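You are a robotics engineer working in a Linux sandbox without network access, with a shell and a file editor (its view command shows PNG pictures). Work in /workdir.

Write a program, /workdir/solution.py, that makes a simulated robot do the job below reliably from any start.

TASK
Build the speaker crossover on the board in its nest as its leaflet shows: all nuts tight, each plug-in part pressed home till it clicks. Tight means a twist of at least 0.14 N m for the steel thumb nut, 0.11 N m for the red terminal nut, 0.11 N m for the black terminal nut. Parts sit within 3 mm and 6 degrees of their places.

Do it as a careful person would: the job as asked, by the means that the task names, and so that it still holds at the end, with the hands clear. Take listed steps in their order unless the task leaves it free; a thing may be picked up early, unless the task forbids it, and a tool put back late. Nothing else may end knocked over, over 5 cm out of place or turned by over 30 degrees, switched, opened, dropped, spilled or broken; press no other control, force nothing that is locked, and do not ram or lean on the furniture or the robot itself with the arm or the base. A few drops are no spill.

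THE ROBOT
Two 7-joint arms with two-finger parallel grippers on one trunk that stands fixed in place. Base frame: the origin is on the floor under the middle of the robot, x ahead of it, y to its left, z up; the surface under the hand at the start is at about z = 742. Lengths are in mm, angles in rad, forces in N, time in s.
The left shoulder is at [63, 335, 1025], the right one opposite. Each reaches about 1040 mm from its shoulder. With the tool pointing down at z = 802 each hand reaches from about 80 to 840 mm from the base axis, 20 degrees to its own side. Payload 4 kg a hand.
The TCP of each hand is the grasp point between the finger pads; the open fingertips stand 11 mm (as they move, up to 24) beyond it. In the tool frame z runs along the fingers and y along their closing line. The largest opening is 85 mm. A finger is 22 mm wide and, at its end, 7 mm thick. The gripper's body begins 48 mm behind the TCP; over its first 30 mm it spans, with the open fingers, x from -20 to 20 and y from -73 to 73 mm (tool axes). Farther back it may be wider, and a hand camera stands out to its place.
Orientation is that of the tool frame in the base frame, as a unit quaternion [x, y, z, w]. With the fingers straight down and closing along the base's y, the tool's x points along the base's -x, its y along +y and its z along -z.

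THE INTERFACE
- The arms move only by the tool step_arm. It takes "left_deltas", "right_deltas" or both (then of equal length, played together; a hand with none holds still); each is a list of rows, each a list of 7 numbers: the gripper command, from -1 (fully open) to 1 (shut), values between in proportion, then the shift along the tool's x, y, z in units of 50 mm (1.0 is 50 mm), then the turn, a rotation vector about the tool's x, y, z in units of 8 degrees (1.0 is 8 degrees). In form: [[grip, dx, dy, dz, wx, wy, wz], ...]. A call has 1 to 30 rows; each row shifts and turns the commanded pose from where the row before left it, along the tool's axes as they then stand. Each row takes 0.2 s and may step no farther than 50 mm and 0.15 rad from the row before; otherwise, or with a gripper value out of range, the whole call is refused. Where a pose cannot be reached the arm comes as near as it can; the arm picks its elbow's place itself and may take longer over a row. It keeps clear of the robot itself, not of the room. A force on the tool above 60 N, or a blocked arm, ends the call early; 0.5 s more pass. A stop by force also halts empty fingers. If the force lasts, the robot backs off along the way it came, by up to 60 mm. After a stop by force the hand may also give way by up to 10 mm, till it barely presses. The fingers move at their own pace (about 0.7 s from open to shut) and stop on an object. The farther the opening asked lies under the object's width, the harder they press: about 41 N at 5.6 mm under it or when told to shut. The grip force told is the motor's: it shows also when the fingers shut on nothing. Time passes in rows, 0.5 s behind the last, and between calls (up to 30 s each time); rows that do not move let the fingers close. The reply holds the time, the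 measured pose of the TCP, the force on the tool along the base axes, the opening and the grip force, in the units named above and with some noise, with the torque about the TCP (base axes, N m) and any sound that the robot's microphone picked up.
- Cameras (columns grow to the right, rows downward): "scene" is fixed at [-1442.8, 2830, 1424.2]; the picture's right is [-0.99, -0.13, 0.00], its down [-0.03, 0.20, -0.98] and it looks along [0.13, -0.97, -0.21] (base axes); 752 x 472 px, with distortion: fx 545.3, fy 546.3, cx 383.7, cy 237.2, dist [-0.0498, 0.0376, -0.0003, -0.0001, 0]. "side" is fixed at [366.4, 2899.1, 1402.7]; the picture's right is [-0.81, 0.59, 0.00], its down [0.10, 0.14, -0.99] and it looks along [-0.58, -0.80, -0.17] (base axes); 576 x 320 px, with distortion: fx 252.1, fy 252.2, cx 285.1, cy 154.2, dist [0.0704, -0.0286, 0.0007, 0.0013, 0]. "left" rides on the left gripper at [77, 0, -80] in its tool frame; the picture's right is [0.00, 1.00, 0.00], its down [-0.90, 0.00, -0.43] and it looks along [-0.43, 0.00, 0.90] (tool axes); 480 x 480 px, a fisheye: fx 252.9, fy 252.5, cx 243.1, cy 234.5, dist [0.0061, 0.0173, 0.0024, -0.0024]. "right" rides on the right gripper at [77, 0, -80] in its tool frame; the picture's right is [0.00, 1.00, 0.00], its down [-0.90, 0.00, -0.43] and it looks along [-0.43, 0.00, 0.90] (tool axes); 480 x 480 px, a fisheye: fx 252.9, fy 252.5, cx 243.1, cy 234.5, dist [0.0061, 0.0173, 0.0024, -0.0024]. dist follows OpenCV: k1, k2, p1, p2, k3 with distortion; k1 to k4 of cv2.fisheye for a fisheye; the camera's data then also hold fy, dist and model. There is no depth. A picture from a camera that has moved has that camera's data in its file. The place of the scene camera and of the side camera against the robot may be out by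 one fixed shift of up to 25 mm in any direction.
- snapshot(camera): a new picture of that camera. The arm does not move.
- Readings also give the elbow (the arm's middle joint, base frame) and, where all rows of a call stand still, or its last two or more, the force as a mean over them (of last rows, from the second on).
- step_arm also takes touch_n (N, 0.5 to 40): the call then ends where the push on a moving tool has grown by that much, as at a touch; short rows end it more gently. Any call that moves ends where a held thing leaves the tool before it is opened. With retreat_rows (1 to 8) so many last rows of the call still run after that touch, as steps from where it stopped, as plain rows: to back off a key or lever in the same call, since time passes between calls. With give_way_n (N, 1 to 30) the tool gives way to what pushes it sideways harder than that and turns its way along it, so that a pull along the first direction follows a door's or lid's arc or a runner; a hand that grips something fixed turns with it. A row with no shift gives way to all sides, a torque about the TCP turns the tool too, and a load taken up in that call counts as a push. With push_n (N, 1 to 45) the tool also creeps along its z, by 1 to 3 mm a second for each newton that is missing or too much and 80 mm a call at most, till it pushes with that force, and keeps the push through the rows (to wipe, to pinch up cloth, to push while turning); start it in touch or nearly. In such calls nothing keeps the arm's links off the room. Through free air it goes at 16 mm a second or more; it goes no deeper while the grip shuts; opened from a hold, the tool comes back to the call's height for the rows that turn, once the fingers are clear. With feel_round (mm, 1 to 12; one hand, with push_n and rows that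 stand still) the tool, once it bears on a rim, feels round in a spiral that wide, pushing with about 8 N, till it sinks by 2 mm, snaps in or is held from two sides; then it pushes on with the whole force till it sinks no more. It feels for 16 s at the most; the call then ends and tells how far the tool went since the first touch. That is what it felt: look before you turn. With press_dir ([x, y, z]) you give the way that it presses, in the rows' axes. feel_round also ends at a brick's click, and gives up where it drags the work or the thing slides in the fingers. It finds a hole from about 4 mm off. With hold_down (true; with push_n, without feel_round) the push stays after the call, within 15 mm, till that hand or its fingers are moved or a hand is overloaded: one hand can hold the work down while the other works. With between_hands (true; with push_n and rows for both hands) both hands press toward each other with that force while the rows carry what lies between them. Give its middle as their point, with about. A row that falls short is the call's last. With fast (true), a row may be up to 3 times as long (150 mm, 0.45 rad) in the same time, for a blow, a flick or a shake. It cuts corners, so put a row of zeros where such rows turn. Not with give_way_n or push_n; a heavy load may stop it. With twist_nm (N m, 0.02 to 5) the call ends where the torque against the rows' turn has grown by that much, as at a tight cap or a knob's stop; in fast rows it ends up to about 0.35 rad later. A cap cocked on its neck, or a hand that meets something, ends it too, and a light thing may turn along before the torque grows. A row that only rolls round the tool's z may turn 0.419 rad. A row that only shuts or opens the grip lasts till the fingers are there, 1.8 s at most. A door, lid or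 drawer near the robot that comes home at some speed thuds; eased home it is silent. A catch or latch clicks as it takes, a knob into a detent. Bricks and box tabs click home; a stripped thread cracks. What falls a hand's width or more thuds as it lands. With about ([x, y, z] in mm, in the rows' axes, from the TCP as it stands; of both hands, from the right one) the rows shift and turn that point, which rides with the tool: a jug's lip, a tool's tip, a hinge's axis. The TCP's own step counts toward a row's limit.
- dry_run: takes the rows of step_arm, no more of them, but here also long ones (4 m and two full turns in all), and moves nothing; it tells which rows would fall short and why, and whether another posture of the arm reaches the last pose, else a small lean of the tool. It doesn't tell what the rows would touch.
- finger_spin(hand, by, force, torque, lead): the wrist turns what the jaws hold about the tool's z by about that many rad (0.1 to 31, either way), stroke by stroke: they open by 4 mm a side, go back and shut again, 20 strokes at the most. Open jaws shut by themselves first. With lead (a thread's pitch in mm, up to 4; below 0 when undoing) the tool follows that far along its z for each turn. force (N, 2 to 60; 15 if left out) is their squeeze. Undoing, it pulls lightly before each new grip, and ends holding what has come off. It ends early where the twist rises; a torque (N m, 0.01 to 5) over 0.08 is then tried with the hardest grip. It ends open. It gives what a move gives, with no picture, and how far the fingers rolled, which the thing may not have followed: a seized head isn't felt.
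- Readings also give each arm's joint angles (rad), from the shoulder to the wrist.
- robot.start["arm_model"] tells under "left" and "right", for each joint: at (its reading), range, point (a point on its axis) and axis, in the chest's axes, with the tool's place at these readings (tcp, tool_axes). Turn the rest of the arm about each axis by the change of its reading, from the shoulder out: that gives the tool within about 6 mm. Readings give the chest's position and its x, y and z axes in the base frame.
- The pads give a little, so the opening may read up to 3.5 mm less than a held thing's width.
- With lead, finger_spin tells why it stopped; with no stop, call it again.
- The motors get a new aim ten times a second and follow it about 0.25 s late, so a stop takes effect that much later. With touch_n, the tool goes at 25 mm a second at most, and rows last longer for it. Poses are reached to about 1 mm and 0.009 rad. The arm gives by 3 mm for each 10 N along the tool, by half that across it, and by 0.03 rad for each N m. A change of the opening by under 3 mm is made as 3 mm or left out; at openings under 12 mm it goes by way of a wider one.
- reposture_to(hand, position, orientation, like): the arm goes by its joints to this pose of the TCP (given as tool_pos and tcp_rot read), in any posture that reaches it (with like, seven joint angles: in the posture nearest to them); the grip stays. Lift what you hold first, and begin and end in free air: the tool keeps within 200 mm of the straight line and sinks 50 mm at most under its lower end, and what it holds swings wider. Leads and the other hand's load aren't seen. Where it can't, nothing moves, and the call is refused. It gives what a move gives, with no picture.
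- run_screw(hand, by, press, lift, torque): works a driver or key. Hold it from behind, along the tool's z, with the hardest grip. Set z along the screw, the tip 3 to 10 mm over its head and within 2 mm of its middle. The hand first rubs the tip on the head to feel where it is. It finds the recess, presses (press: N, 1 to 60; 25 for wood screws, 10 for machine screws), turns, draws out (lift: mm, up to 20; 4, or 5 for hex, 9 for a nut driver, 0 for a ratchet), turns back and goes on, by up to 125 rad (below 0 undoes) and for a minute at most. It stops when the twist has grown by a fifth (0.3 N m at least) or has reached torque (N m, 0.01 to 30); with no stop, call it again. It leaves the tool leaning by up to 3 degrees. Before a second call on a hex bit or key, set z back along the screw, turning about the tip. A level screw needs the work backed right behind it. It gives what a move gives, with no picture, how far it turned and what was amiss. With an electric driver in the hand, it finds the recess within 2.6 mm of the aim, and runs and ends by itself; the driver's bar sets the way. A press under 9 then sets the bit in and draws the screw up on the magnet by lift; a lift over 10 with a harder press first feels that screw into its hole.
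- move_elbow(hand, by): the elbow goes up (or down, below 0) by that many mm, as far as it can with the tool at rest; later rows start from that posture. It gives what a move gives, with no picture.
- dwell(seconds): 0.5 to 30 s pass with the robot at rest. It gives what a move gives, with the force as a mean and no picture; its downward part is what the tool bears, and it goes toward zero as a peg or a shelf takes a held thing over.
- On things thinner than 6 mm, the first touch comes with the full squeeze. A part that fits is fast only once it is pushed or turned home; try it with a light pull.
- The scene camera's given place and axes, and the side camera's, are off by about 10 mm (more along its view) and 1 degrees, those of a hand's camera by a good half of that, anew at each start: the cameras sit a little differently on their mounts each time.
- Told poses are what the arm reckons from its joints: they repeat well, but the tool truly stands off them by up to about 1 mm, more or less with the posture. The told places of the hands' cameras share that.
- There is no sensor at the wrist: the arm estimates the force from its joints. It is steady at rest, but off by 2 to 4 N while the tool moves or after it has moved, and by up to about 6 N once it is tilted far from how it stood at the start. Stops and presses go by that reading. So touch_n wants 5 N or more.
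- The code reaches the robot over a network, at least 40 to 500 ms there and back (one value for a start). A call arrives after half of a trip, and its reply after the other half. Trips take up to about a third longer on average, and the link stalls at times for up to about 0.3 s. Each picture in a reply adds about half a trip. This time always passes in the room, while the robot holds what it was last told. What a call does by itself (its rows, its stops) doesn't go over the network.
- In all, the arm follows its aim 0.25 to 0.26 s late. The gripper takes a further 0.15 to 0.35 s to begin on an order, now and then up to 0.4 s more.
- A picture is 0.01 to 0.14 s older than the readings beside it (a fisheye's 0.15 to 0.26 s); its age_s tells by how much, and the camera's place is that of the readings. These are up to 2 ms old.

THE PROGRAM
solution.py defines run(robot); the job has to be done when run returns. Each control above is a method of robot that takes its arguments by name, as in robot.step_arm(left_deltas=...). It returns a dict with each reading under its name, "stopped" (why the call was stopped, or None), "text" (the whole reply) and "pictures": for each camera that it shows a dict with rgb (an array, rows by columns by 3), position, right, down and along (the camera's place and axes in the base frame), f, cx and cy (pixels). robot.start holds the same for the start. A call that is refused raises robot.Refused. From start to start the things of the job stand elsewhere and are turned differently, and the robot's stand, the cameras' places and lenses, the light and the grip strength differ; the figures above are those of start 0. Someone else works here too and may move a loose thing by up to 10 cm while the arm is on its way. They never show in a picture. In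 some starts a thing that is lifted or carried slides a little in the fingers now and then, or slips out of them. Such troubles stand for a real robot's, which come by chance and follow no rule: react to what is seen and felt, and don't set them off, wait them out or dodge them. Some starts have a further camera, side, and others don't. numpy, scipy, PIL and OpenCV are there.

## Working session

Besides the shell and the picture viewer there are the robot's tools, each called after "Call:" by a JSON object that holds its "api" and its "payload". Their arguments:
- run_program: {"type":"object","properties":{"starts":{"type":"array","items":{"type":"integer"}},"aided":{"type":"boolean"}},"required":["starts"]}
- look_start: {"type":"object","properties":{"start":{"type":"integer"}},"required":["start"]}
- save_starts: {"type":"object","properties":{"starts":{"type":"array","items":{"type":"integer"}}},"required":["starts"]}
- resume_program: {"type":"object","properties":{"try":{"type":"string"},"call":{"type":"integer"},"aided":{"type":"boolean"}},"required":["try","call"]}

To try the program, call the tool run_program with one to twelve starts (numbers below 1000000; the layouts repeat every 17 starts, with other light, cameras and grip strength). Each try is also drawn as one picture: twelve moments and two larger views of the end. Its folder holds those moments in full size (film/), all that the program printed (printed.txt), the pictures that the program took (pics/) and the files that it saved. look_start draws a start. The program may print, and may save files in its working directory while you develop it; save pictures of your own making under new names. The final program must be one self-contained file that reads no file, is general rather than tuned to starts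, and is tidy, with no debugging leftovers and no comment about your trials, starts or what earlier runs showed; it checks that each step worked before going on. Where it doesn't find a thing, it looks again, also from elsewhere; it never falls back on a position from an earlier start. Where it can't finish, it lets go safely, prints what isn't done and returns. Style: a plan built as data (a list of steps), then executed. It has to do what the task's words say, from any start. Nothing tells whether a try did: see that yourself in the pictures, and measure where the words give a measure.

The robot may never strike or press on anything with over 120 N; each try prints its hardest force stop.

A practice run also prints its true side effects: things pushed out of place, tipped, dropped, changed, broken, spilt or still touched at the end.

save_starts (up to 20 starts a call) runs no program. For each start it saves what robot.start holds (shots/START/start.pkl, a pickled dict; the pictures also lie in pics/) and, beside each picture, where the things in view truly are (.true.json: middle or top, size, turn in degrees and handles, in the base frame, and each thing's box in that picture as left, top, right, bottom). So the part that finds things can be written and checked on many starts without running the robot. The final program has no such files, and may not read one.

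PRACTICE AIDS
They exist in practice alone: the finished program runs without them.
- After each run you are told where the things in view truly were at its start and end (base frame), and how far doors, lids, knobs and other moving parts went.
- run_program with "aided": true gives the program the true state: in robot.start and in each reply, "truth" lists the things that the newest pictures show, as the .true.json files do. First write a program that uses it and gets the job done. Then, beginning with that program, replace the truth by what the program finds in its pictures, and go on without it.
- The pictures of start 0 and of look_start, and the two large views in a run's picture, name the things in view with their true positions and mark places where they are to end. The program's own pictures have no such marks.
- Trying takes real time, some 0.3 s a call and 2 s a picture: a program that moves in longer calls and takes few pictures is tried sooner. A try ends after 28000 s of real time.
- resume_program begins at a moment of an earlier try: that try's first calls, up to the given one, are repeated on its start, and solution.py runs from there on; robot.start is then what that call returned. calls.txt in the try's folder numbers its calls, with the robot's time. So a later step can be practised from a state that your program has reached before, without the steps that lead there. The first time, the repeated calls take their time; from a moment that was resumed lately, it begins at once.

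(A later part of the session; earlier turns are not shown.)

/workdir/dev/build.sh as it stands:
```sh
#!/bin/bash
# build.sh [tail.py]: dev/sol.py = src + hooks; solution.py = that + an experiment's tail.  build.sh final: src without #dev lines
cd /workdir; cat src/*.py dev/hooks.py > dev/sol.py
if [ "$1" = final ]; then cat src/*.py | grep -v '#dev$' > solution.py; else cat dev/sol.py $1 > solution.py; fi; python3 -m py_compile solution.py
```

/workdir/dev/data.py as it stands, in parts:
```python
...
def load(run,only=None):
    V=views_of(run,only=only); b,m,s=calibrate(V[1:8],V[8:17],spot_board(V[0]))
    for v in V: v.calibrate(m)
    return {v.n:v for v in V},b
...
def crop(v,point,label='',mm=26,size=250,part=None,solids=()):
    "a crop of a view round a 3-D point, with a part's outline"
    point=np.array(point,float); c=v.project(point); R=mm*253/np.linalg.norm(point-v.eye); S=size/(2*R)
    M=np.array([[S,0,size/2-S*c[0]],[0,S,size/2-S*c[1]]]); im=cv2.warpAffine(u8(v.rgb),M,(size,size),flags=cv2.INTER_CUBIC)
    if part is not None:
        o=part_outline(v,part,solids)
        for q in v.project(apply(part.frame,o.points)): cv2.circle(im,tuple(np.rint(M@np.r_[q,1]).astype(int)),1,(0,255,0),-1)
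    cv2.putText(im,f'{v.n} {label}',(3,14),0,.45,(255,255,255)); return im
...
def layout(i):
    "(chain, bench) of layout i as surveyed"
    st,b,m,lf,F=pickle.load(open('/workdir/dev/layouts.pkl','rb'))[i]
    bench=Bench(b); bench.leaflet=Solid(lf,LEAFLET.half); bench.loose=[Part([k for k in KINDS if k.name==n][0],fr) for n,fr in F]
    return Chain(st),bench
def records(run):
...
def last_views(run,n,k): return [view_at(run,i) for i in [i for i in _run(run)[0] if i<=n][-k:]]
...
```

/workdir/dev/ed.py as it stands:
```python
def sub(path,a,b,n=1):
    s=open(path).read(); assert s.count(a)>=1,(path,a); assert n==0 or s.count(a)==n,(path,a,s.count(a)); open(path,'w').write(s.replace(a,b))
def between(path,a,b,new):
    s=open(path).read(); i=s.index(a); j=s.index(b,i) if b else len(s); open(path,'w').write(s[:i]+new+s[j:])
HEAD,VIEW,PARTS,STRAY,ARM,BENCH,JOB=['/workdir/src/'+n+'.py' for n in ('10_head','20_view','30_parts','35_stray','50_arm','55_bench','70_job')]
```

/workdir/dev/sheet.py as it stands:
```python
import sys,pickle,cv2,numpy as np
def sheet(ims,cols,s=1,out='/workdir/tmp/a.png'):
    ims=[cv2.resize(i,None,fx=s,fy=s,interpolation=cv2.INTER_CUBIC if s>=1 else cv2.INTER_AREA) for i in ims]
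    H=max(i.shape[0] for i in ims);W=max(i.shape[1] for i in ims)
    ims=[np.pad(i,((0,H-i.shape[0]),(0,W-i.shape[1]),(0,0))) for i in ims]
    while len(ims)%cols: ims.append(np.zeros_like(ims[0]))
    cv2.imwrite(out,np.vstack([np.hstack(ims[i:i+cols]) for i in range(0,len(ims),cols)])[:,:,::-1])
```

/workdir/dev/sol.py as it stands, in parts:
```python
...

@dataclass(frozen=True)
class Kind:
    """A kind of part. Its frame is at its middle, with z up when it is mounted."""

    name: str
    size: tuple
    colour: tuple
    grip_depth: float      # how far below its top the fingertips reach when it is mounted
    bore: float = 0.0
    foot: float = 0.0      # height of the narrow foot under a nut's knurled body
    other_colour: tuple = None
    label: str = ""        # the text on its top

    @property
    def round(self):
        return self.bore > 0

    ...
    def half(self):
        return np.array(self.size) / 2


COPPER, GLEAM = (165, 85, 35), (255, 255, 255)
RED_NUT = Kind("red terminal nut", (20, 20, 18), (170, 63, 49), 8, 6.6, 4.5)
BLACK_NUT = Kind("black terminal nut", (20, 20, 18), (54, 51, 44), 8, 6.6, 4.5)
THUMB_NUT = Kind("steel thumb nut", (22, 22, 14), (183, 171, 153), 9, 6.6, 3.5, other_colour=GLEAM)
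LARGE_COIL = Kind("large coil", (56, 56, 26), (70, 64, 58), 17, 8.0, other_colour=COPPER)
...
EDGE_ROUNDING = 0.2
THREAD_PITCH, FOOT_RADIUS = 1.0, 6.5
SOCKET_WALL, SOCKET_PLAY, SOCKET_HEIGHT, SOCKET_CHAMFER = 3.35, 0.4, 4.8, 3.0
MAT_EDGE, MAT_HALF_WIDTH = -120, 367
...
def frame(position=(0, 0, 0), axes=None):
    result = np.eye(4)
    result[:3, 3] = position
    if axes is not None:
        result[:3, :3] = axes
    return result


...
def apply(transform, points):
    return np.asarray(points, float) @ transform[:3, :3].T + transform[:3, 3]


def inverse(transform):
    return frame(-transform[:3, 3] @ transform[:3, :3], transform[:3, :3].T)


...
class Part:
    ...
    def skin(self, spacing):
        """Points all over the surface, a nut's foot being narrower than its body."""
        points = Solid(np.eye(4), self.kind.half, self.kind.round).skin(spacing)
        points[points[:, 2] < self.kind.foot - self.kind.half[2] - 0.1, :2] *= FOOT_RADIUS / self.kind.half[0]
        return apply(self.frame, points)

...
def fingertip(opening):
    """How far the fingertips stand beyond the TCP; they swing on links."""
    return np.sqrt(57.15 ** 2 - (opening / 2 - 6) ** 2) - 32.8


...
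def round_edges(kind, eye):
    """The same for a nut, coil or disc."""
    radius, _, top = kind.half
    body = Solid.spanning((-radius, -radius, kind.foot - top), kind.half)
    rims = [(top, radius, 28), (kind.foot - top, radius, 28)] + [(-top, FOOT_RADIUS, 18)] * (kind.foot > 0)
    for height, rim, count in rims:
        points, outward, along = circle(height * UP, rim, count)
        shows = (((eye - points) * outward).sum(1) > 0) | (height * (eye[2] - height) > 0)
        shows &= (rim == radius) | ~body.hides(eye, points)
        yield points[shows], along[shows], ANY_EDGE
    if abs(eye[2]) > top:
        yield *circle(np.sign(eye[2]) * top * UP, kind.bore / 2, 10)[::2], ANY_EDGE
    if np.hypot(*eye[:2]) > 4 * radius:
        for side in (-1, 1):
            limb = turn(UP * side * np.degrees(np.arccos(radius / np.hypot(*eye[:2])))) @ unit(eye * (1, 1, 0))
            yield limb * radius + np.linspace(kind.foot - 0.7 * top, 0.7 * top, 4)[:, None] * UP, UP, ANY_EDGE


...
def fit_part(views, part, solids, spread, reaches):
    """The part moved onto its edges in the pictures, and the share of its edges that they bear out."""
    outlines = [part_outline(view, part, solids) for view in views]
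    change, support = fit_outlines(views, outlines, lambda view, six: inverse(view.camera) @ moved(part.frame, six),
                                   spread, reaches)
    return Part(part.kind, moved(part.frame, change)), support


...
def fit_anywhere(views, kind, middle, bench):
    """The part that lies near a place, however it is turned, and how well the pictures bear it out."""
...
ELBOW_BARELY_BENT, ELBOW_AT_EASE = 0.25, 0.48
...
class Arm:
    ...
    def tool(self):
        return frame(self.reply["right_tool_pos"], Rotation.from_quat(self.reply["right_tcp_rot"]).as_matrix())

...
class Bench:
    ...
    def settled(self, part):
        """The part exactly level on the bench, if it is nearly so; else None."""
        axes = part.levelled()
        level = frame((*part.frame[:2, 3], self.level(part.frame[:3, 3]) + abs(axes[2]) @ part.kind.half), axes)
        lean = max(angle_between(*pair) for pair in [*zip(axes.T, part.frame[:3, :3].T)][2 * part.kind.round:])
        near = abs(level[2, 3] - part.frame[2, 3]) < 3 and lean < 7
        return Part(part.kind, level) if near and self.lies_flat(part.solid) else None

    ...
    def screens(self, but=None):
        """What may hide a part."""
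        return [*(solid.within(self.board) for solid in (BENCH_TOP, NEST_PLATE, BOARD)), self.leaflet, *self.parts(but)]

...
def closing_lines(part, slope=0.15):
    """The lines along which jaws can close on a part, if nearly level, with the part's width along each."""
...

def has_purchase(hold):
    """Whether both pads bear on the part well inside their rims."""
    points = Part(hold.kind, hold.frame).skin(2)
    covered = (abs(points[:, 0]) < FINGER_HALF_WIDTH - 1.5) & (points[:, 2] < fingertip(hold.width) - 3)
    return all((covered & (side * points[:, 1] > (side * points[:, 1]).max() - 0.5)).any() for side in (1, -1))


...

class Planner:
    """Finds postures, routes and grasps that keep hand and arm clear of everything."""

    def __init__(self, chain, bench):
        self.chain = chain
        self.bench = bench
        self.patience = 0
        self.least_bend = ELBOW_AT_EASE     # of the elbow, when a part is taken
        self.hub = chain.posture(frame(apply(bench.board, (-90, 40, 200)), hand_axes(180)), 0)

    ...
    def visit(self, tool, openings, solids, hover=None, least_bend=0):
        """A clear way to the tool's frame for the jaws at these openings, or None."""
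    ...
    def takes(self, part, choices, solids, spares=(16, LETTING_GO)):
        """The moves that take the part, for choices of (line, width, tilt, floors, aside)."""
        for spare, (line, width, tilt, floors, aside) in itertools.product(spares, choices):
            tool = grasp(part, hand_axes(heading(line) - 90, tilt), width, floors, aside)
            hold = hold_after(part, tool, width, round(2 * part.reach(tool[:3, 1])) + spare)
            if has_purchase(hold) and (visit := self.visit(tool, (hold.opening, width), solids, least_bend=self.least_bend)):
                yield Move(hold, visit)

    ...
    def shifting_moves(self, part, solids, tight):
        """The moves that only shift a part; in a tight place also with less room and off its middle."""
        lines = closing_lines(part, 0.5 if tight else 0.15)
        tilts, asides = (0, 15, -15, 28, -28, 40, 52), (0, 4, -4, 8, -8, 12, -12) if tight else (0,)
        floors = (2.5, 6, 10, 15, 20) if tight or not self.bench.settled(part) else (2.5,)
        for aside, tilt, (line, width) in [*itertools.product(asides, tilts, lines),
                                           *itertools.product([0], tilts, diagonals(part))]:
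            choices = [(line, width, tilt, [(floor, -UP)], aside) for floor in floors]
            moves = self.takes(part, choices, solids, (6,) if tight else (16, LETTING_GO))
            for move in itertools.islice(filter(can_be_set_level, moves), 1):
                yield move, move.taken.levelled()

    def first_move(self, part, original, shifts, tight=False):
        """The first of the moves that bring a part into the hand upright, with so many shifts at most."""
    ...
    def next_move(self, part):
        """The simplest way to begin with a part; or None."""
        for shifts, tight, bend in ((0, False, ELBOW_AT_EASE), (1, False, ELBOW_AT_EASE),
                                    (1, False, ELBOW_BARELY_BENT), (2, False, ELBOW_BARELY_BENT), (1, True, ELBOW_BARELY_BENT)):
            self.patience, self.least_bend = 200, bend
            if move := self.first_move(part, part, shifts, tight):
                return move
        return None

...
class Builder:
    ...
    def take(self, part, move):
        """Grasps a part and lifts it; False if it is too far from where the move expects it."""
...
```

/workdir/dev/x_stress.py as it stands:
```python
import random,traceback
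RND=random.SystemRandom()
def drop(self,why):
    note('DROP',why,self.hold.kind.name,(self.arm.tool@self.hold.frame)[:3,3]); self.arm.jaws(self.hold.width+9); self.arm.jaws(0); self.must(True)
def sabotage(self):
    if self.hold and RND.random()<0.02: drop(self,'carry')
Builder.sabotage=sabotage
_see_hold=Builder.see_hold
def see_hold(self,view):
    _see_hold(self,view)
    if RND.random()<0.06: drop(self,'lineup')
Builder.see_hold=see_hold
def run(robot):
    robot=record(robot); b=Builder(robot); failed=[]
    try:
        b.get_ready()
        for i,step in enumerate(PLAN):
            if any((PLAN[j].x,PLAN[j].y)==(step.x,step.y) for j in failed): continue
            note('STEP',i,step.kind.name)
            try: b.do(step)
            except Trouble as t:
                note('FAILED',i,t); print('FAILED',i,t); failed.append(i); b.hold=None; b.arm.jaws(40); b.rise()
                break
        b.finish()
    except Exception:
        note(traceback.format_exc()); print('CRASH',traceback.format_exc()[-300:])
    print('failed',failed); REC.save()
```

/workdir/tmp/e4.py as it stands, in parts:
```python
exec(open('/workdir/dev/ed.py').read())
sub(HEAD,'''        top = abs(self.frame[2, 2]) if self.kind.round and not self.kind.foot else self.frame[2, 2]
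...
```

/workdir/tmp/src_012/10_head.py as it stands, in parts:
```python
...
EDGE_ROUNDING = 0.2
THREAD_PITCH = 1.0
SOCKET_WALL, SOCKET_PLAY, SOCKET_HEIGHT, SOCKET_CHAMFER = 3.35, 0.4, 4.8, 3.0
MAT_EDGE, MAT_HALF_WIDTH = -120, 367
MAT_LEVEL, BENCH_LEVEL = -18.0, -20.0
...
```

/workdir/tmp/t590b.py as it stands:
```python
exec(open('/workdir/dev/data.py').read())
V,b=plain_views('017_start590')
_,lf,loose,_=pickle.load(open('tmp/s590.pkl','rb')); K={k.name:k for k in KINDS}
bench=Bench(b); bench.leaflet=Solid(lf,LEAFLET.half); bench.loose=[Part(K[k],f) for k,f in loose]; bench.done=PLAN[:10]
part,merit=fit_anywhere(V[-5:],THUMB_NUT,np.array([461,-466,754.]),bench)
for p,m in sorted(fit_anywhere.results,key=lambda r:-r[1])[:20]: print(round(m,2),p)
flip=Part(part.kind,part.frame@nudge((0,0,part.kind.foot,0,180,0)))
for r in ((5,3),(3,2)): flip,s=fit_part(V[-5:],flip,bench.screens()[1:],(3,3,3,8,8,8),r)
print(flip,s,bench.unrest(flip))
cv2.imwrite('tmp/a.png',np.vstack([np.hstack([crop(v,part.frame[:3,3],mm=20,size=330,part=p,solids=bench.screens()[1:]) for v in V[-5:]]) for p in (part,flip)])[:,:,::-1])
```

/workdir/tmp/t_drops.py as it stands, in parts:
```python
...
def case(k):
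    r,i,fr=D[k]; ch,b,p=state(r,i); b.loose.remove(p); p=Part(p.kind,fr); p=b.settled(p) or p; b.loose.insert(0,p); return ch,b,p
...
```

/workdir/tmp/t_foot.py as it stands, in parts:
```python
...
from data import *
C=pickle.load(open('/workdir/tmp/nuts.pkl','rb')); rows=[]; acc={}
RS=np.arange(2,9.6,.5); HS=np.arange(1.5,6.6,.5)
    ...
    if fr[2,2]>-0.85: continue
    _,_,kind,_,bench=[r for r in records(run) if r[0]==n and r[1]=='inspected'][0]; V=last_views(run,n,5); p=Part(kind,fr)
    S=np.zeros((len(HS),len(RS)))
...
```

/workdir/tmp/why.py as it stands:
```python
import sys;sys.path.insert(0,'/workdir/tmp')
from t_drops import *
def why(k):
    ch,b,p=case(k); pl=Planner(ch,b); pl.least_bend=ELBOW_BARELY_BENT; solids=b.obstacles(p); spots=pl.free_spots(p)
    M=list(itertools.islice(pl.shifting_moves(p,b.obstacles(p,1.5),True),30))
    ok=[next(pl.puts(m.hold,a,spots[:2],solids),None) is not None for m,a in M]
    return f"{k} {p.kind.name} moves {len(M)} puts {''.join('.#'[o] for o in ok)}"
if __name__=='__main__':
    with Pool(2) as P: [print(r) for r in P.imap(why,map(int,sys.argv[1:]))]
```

View /workdir/tmp/a.png

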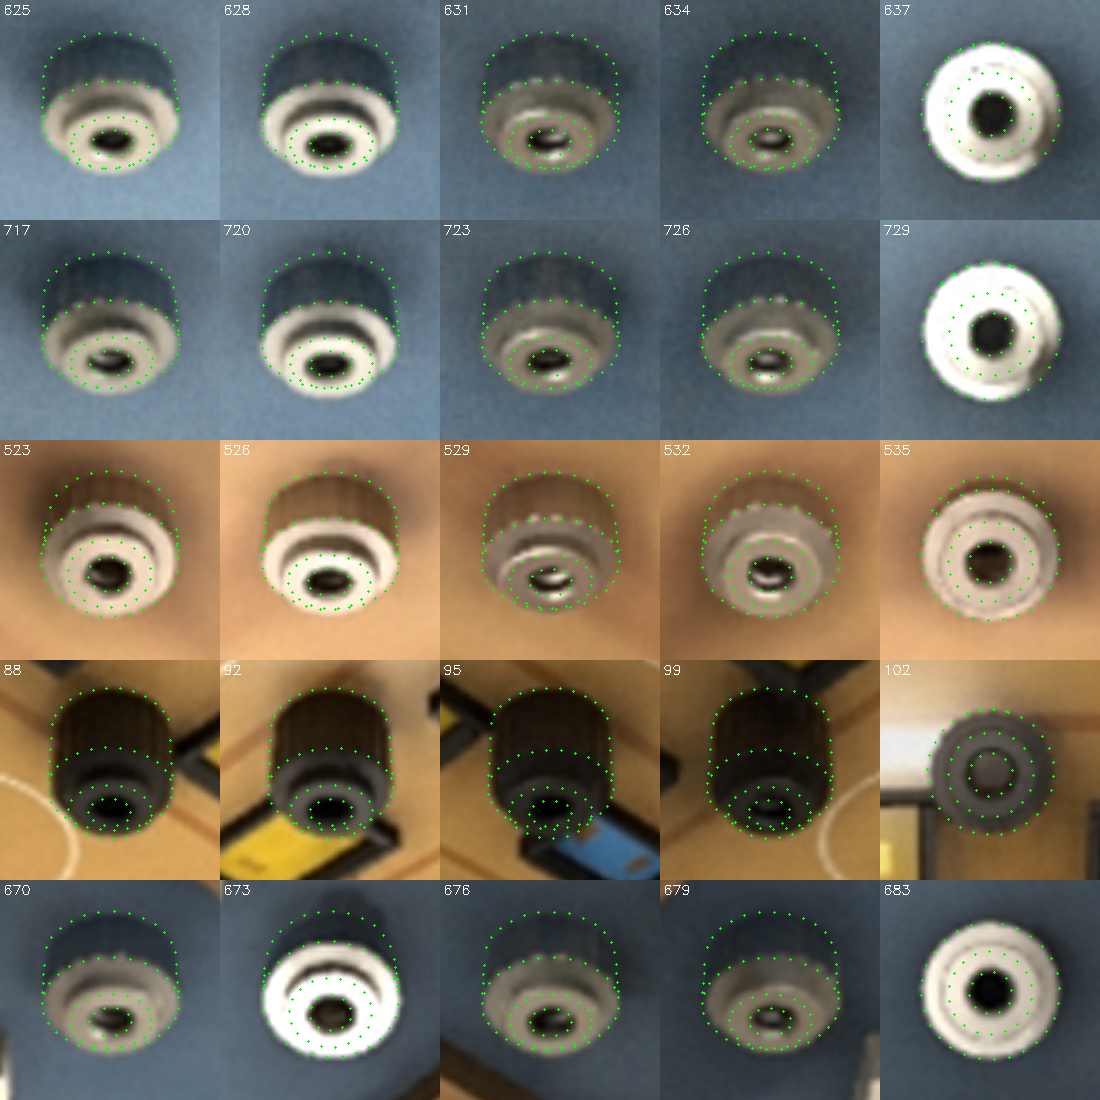

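```bash
cd /workdir && python3 - <<'E'
exec(open('dev/ed.py').read())
sub(HEAD,"THREAD_PITCH, FOOT_RADIUS = 1.0, 6.5\n","THREAD_PITCH = 1.0\nFOOT_SHARE = 0.72       # of a nut's width\n")
sub(HEAD,"*= FOOT_RADIUS / self.kind.half[0]","*= FOOT_SHARE")
sub(PARTS,"[(-top, FOOT_RADIUS, 18)]","[(-top, FOOT_SHARE * radius, 18)]")
E
dev/build.sh final; cat > tmp/t_foot2.py <<'E'
import sys;sys.path.insert(0,'/workdir/dev')
from data import *
import dataclasses
C=pickle.load(open('/workdir/tmp/nuts.pkl','rb')); C=[(run,n,fr,t,*[r for r in records(run) if r[0]==n and r[1]=='inspected'][0][2::2]) for run,n,fr,t in C]
acc={}
for run,n,fr,t,kind,bench in C:
    V=last_views(run,n,5); row=[]
    for f in (3,3.5,4,4.5,5):
        p=Part(dataclasses.replace(kind,foot=f),fr)
        for r in ((3,2),(3,2)): p,s=fit_part(V,p,bench.screens()[1:],(3,3,3,8,8,8),r)
        row.append(s)
    acc.setdefault((kind.name[:5],round(fr[2,2])),[]).append(row)
for k in sorted(acc): print(k,len(acc[k]),np.mean(acc[k],0))
E
export OMP_NUM_THREADS=1 OPENBLAS_NUM_THREADS=1; python3 tmp/t590b.py | head -12 & python3 tmp/t_foot2.py; wait
```

```text
0.74 <steel thumb nut [ 460.7 -466.   753.5] top=[ 0.47 -0.   -0.88] x=78 [0.73 0.04 0.  ]>
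0.74 <steel thumb nut [ 460.7 -466.   753.5] top=[ 0.47 -0.   -0.88] x=64 [0.74 0.01 0.  ]>
0.73 <steel thumb nut [ 460.7 -466.   753.5] top=[ 0.48 -0.   -0.88] x=103 [0.72 0.04 0.  ]>
0.73 <steel thumb nut [ 460.7 -466.   753.5] top=[ 0.48 -0.   -0.88] x=109 [0.72 0.04 0.  ]>
0.73 <steel thumb nut [ 460.7 -466.1  753.5] top=[ 0.48 -0.01 -0.88] x=116 [0.72 0.03 0.  ]>
0.73 <steel thumb nut [ 460.7 -466.   753.5] top=[ 0.48 -0.   -0.88] x=80 [0.72 0.03 0.  ]>
0.72 <steel thumb nut [ 460.7 -466.   753.5] top=[ 0.48 -0.01 -0.88] x=90 [0.72 0.02 0.  ]>
0.72 <steel thumb nut [ 460.7 -466.   753.5] top=[ 0.48 -0.   -0.88] x=113 [0.71 0.03 0.  ]>
0.71 <steel thumb nut [ 460.7 -466.   753.5] top=[ 0.48 -0.01 -0.88] x=89 [0.71 0.02 0.  ]>
0.7 <steel thumb nut [ 460.7 -466.1  753.6] top=[ 0.48 -0.01 -0.88] x=111 [0.69 0.04 0.  ]>
0.69 <steel thumb nut [ 460.8 -466.   753.5] top=[ 0.48 -0.01 -0.88] x=100 [0.68 0.03 0.  ]>
0.61 <steel thumb nut [ 462.4 -465.9  750.7] top=[-0.5  -0.03  0.87] x=-81 [ 0.64 -0.05  0.54]>
('black', -1) 4 [0.71 0.73 0.72 0.69 0.65]
('black', 0) 6 [0.7  0.76 0.79 0.75 0.68]
('black', 1) 8 [0.75 0.79 0.82 0.82 0.8 ]
('red t', -1) 3 [0.76 0.79 0.77 0.74 0.71]
('red t', 0) 4 [0.73 0.77 0.8  0.77 0.66]
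('red t', 1) 6 [0.82 0.85 0.86 0.87 0.86]
('steel', -1) 4 [0.73 0.75 0.77 0.77 0.71]
('steel', 0) 2 [0.64 0.68 0.73 0.71 0.63]
('steel', 1) 17 [0.75 0.77 0.8  0.8  0.8 ]
```

```bash
cd /workdir && python3 - <<'E'
exec(open('dev/ed.py').read())
sub(HEAD,"8, 6.6, 4.5)","8, 6.6, 4)",2)
sub(HEAD,"9, 6.6, 3.5, other","9, 6.6, 4, other")
E
dev/build.sh final; export OMP_NUM_THREADS=1 OPENBLAS_NUM_THREADS=1; python3 tmp/why.py 3525 3105 1784 2548 1265 178 3250 1190 1909 412; cat > tmp/t1265.py <<'E'
import sys;sys.path.insert(0,'/workdir/tmp')
from t_drops import *
ch,b,p=case(1265); print(p.frame, b.settled(p)); print([(l.round(2),w) for l,w in closing_lines(p,.5)][:8])
for q in b.loose[1:]:
    d=np.linalg.norm(q.frame[:3,3]-p.frame[:3,3])
    if d<90: print(q.kind.name,apply(inverse(b.board),q.frame[:3,3]))
E
python3 tmp/t1265.py
```

```text
3525 red terminal nut moves 0 puts 
3105 large coil moves 0 puts 
1784 clamp disc moves 0 puts 
2548 clamp disc moves 0 puts 
1265 red terminal nut moves 0 puts 
178 white resistor moves 0 puts 
3250 steel thumb nut moves 0 puts 
1190 pink fuse moves 0 puts 
1909 white resistor moves 0 puts 
412 blue capacitor moves 0 puts 
[[  -0.12   -0.     -0.99  465.21]
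 [   0.99   -0.     -0.12 -398.8 ]
 [   0.     -1.      0.    752.12]
 [   0.      0.      0.      1.  ]] <red terminal nut [ 465.2 -398.8  752.1] top=[-0.99 -0.12  0.  ] x=97 []>
[(array([-0.99, -0.12,  0.  ]), 18), (array([ 0.99,  0.12, -0.  ]), 18), (array([-0.12,  0.99, -0.09]), 20), (array([ 0.12, -0.99, -0.09]), 20), (array([ 0.12, -0.99,  0.09]), 20), (array([-0.12,  0.99,  0.09]), 20), (array([-0.12,  0.96, -0.26]), 20), (array([ 0.12, -0.96, -0.26]), 20)]
red capacitor [-132.98   55.69   -8.11]
```

```bash
cd /workdir && python3 - <<'E'
exec(open('dev/ed.py').read())
sub(BENCH,'''def has_purchase(hold):
    """Whether both pads bear on the part well inside their rims."""''','''def has_purchase(hold, overlap):
    """Whether both pads bear on the part inside their rims, and by at least so much behind their tips."""''')
sub(BENCH,"(points[:, 2] < fingertip(hold.width) - 3)","(points[:, 2] < fingertip(hold.width) - overlap)")
sub(BENCH,'''class Planner:''','''@dataclass(frozen=True)
class Leeway:
    """What the planner may resort to in order to get a part into the hand."""

    shifts: int                         # how often the part may be set down without being turned
    least_bend: float = ELBOW_AT_EASE
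    tight: bool = False                 # whether the jaws may go in with little room, and off the part's middle
    overlap: float = 3.0                # of the fingertips and the part, at the least


LEEWAYS = [Leeway(0), Leeway(1), Leeway(1, ELBOW_BARELY_BENT), Leeway(2, ELBOW_BARELY_BENT),
           Leeway(1, ELBOW_BARELY_BENT, tight=True), Leeway(1, ELBOW_BARELY_BENT, tight=True, overlap=2.0)]


class Planner:''')
sub(BENCH,'''        self.least_bend = ELBOW_AT_EASE     # of the elbow, when a part is taken
''','''        self.leeway = LEEWAYS[0]
''')
sub(BENCH,'''            if has_purchase(hold) and (visit := self.visit(tool, (hold.opening, width), solids, least_bend=self.least_bend)):
''','''            if (has_purchase(hold, self.leeway.overlap)
                    and (visit := self.visit(tool, (hold.opening, width), solids, least_bend=self.leeway.least_bend))):
''')
sub(BENCH,"floors = (2.5, 6, 10, 15, 20) if","floors = (2.5, 4.5, 5.8, 10, 15, 20) if")
sub(BENCH,'''        for shifts, tight, bend in ((0, False, ELBOW_AT_EASE), (1, False, ELBOW_AT_EASE),
                                    (1, False, ELBOW_BARELY_BENT), (2, False, ELBOW_BARELY_BENT), (1, True, ELBOW_BARELY_BENT)):
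            self.patience, self.least_bend = 200, bend
            if move := self.first_move(part, part, shifts, tight):
''','''        for leeway in LEEWAYS:
            self.patience, self.leeway = 200, leeway
            if move := self.first_move(part, part, leeway.shifts, leeway.tight):
''')
E
dev/build.sh final; export OMP_NUM_THREADS=1 OPENBLAS_NUM_THREADS=1; python3 tmp/t_drops.py 3525 1784 2548 1265 178 1190 1909 412
cat > tmp/t572.py <<'E'
exec(open('/workdir/dev/data.py').read())
n,_,kind,args,bench=records('016_start572')[-1]; V=last_views('016_start572',n,5)
p,m=fit_anywhere(V,kind,args[0],bench); print(p,m); bench.loose.insert(0,p)
mv=Planner(layout(572%17)[0],bench).next_move(p); print(mv and (mv.hold.width,mv.hold.opening,mv.hold.frame[:3,3]-(0,0,fingertip(mv.hold.width)),mv.take.tool[:3,1:3].T))
cv2.imwrite('tmp/a.png',np.hstack([crop(v,p.frame[:3,3],mm=50,size=330,part=p,solids=bench.screens(p)[1:]) for v in V])[:,:,::-1])
E
python3 tmp/t572.py
```

```text
Counter({'free': 1764, 'board': 1197, 'near': 1133, 'floor': 5, 'home': 1})
NONE 3525 L3 s1 red terminal nut [-76.  91.  10.] z-axis [-0.51  0.86  0.  ] lean 0 12s
NONE 178 L15 s18 white resistor [-43.  76.   6.] z-axis [ 0.26 -0.96 -0.  ] lean 0 5s
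NONE 1909 L4 s19 white resistor [-34.  55.   9.] z-axis [0.61 0.78 0.16] lean 9 4s
NONE 1190 L8 s17 pink fuse [-52.  93.  10.] z-axis [ 0.9  -0.43 -0.  ] lean 0 6s
NONE 412 L14 s12 blue capacitor [-47. 100.   7.] z-axis [-0.82  0.58  0.  ] lean 0 5s
8 cases 5 none; mean s 5.9
3525 178 1909 1190 412
<clamp disc [ 587.4 -384.2  763.6] top=[-0. -0.  1.] x=145 []> 0.9508251388686777
(27, 43, array([0.  , 0.  , 0.43]), array([[-0.87,  0.5 ,  0.  ],
       [ 0.  ,  0.  , -1.  ]]))
```

View /workdir/tmp/a.png

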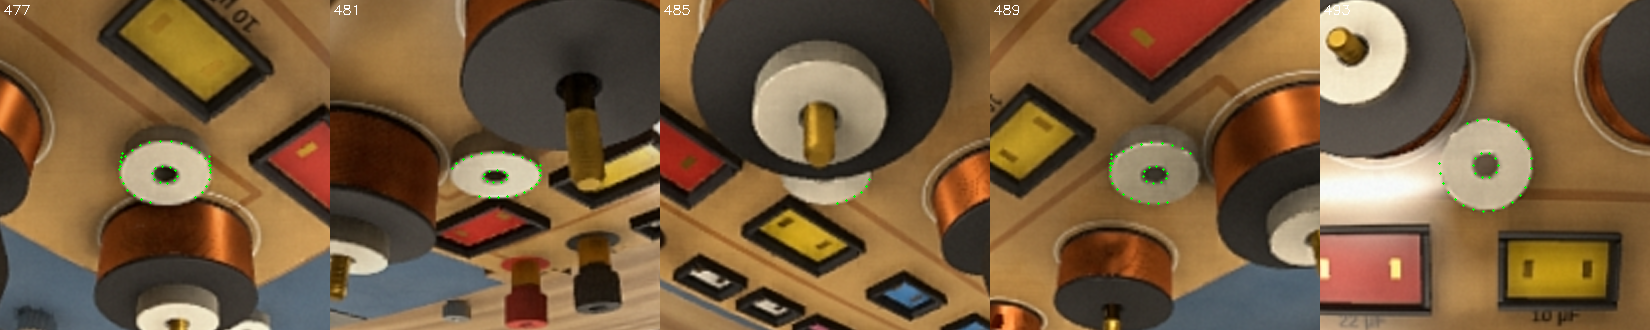

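```bash
cd /workdir; cat tmp/plan_all.py | head -30; export OMP_NUM_THREADS=1 OPENBLAS_NUM_THREADS=1; (timeout 560 python3 tmp/plan_all.py 0 1 2 3 4 5 6 7 8 | tail -12 & timeout 560 python3 tmp/plan_all.py 9 10 11 12 13 14 15 16 | tail -12; wait)
```

```text
import sys;sys.path.insert(0,'/workdir/dev')
from data import *
def carry(pl,mv,visit,h,stats):
    start=pl.chain.settle(mv.take.joints,lifted(mv.take.tool,CARRY)); t=time.time()
    N=[]; sol.note=lambda *a: N.append(a); way=pl.carrying(start,visit,h,mv.hold)
    z=[(pl.chain.forward(j)[0]@mv.hold.frame)[2,3]-mv.hold.kind.half[2]-742 for j in way]
    low=not N
    stats.append((len(way),max(z),np.mean(z),low,time.time()-t,bool(mv.put),min(j[0] for j in way),np.abs(np.diff([start,*way],axis=0)).max(1).sum()))
    return '' if low else 'H'
def play(ch,bench,stats):
    pl=Planner(ch,bench); out=[]
    for step in PLAN:
        part=next((p for p in bench.loose if p.kind is step.kind),None); n=0; tag=''
        while part:
            mv=pl.next_move(part); n+=1
            if mv is None: out.append(f'X[{part.kind.name}{apply(inverse(bench.board),part.frame[:3,3]).round()}]'); bench.loose.remove(part); break
            bench.loose.remove(part)
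            if not mv.put:
                v=pl.mounting(step,mv.hold)
                out.append(str(n)+tag+('!' if v is None else carry(pl,mv,v,step.entry-step.seat+15,stats))); break
            tag+=carry(pl,mv,mv.put,CARRY,stats).lower()
            part=Part(part.kind,mv.put.tool@mv.hold.frame); bench.loose.append(part)
            if n>6: out.append('loop'); break
        bench.done.append(step)
    return ' '.join(out)
if __name__=='__main__':
    stats=[]
    for r in map(int,sys.argv[1:]):
        t0=time.time(); print(r,play(*layout(r),stats),round(time.time()-t0),flush=True)
    S=np.array(stats,float)
9 2 1 1 1 1 1 1 1 2 2 2 3 3 3 2 2 2 2 3 2h 22
10 2 2 1 1 1 1 1 1 1 1 1 2 2 2 2 3 3 2 2 2 15
11 1 1 1 1 1 1 1 1 1 1 1 3 3 2 2 3h 3 2 2 3 12
12 2 1 2 2 1 1 1 1 1 1 1 3 2 2 3 2 3 3 3 3 21
13 2 2 1 2 1 1 2 1 2 1 1 3 2 3 2 3 3 2 2 3 19
14 1 1 1 1 2 1 1 1 1 1 2 2 2 2 2 2 3 2 3 2 12
15 1 1 2 1 1 1 2 1 1 1 1 2 2 3 2 2 2 2 3 3 9
16 1 1 1 1 1 1 2 1 1 1 1 2 2 3 2 2 2 3 2 2 10
mount pieces zmax zmean low cpu . j1 rad [ 5.16 74.89 59.27  1.    0.1   0.   -0.46  1.  ] [ 12.   105.17  89.7    1.     0.39   0.     0.01   3.67] -1.213120868872459
put pieces zmax zmean low cpu . j1 rad [ 7.01 36.92 31.58  0.98  0.18  1.   -0.61  2.59] [ 16.   177.54 122.43   1.     1.21   1.     0.57   6.1 ] -1.213120868872459
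0 1 1 1 1 1 1 1 1 1 1 1 2 3 2 2 2 2 3 2 2 8
1 2 1 1 1 1 1 1 1 1 1 2 3 3 2 3 3 2 2 3 3 21
2 1 2 1 1 2 1 1 1 1 1 1 2 2 2 3 3 3 2 2 3 13
3 1 1 1 1 1 1 1 1 1 1 1 2 3h 2 2 2 3 3 3h 3 13
4 1 1 1 2 1 1 2 2 1 2 1 2 3h 2 3 2 2 2 3 3 25
5 1 1 2 1 1 2 1 1 2 1 1 3 3 2 2 2 2 3 2 2 19
6 1 1 2 1 2 1 1 1 2 1 1 2 2 2 2 3 3 3 3 2 16
7 2 2 1 1 1 1 2 1 2 1 2 2h 3 2 3 3 3 2 2 2 34
8 1 1 1 2 1 1 1 1 1 1 1 3 2 3 3 2 2 3 2 3h 12
mount pieces zmax zmean low cpu . j1 rad [ 5.12 74.14 59.01  1.    0.1   0.   -0.44  1.12] [ 12.   100.14  88.37   1.     0.51   0.     0.01   3.77] -1.2184068653554903
put pieces zmax zmean low cpu . j1 rad [ 7.35 42.29 34.68  0.96  0.21  1.   -0.59  2.81] [ 16.   181.47 128.57   1.     1.16   1.     0.68   6.38] -1.2184068653554903
```

```bash
cd /workdir && python3 - <<'E'
exec(open('dev/ed.py').read())
sub('dev/x_stress.py',"""    if self.hold and RND.random()<0.02: drop(self,'carry')""","""    if not self.hold: return
    x,y,_=apply(inverse(self.bench.board),(self.arm.tool@self.hold.frame)[:3,3]); out=max(abs(x)-96,abs(y)-141)
    if RND.random()<(0.22 if -12<out<18 else 0.02 if out<0 else 0.0): drop(self,'carry')""")
sub('dev/x_stress.py',"<0.06: drop(self,'lineup')","<0.01: drop(self,'lineup')")
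E
dev/build.sh dev/x_stress.py
```

```text
(no output)
```

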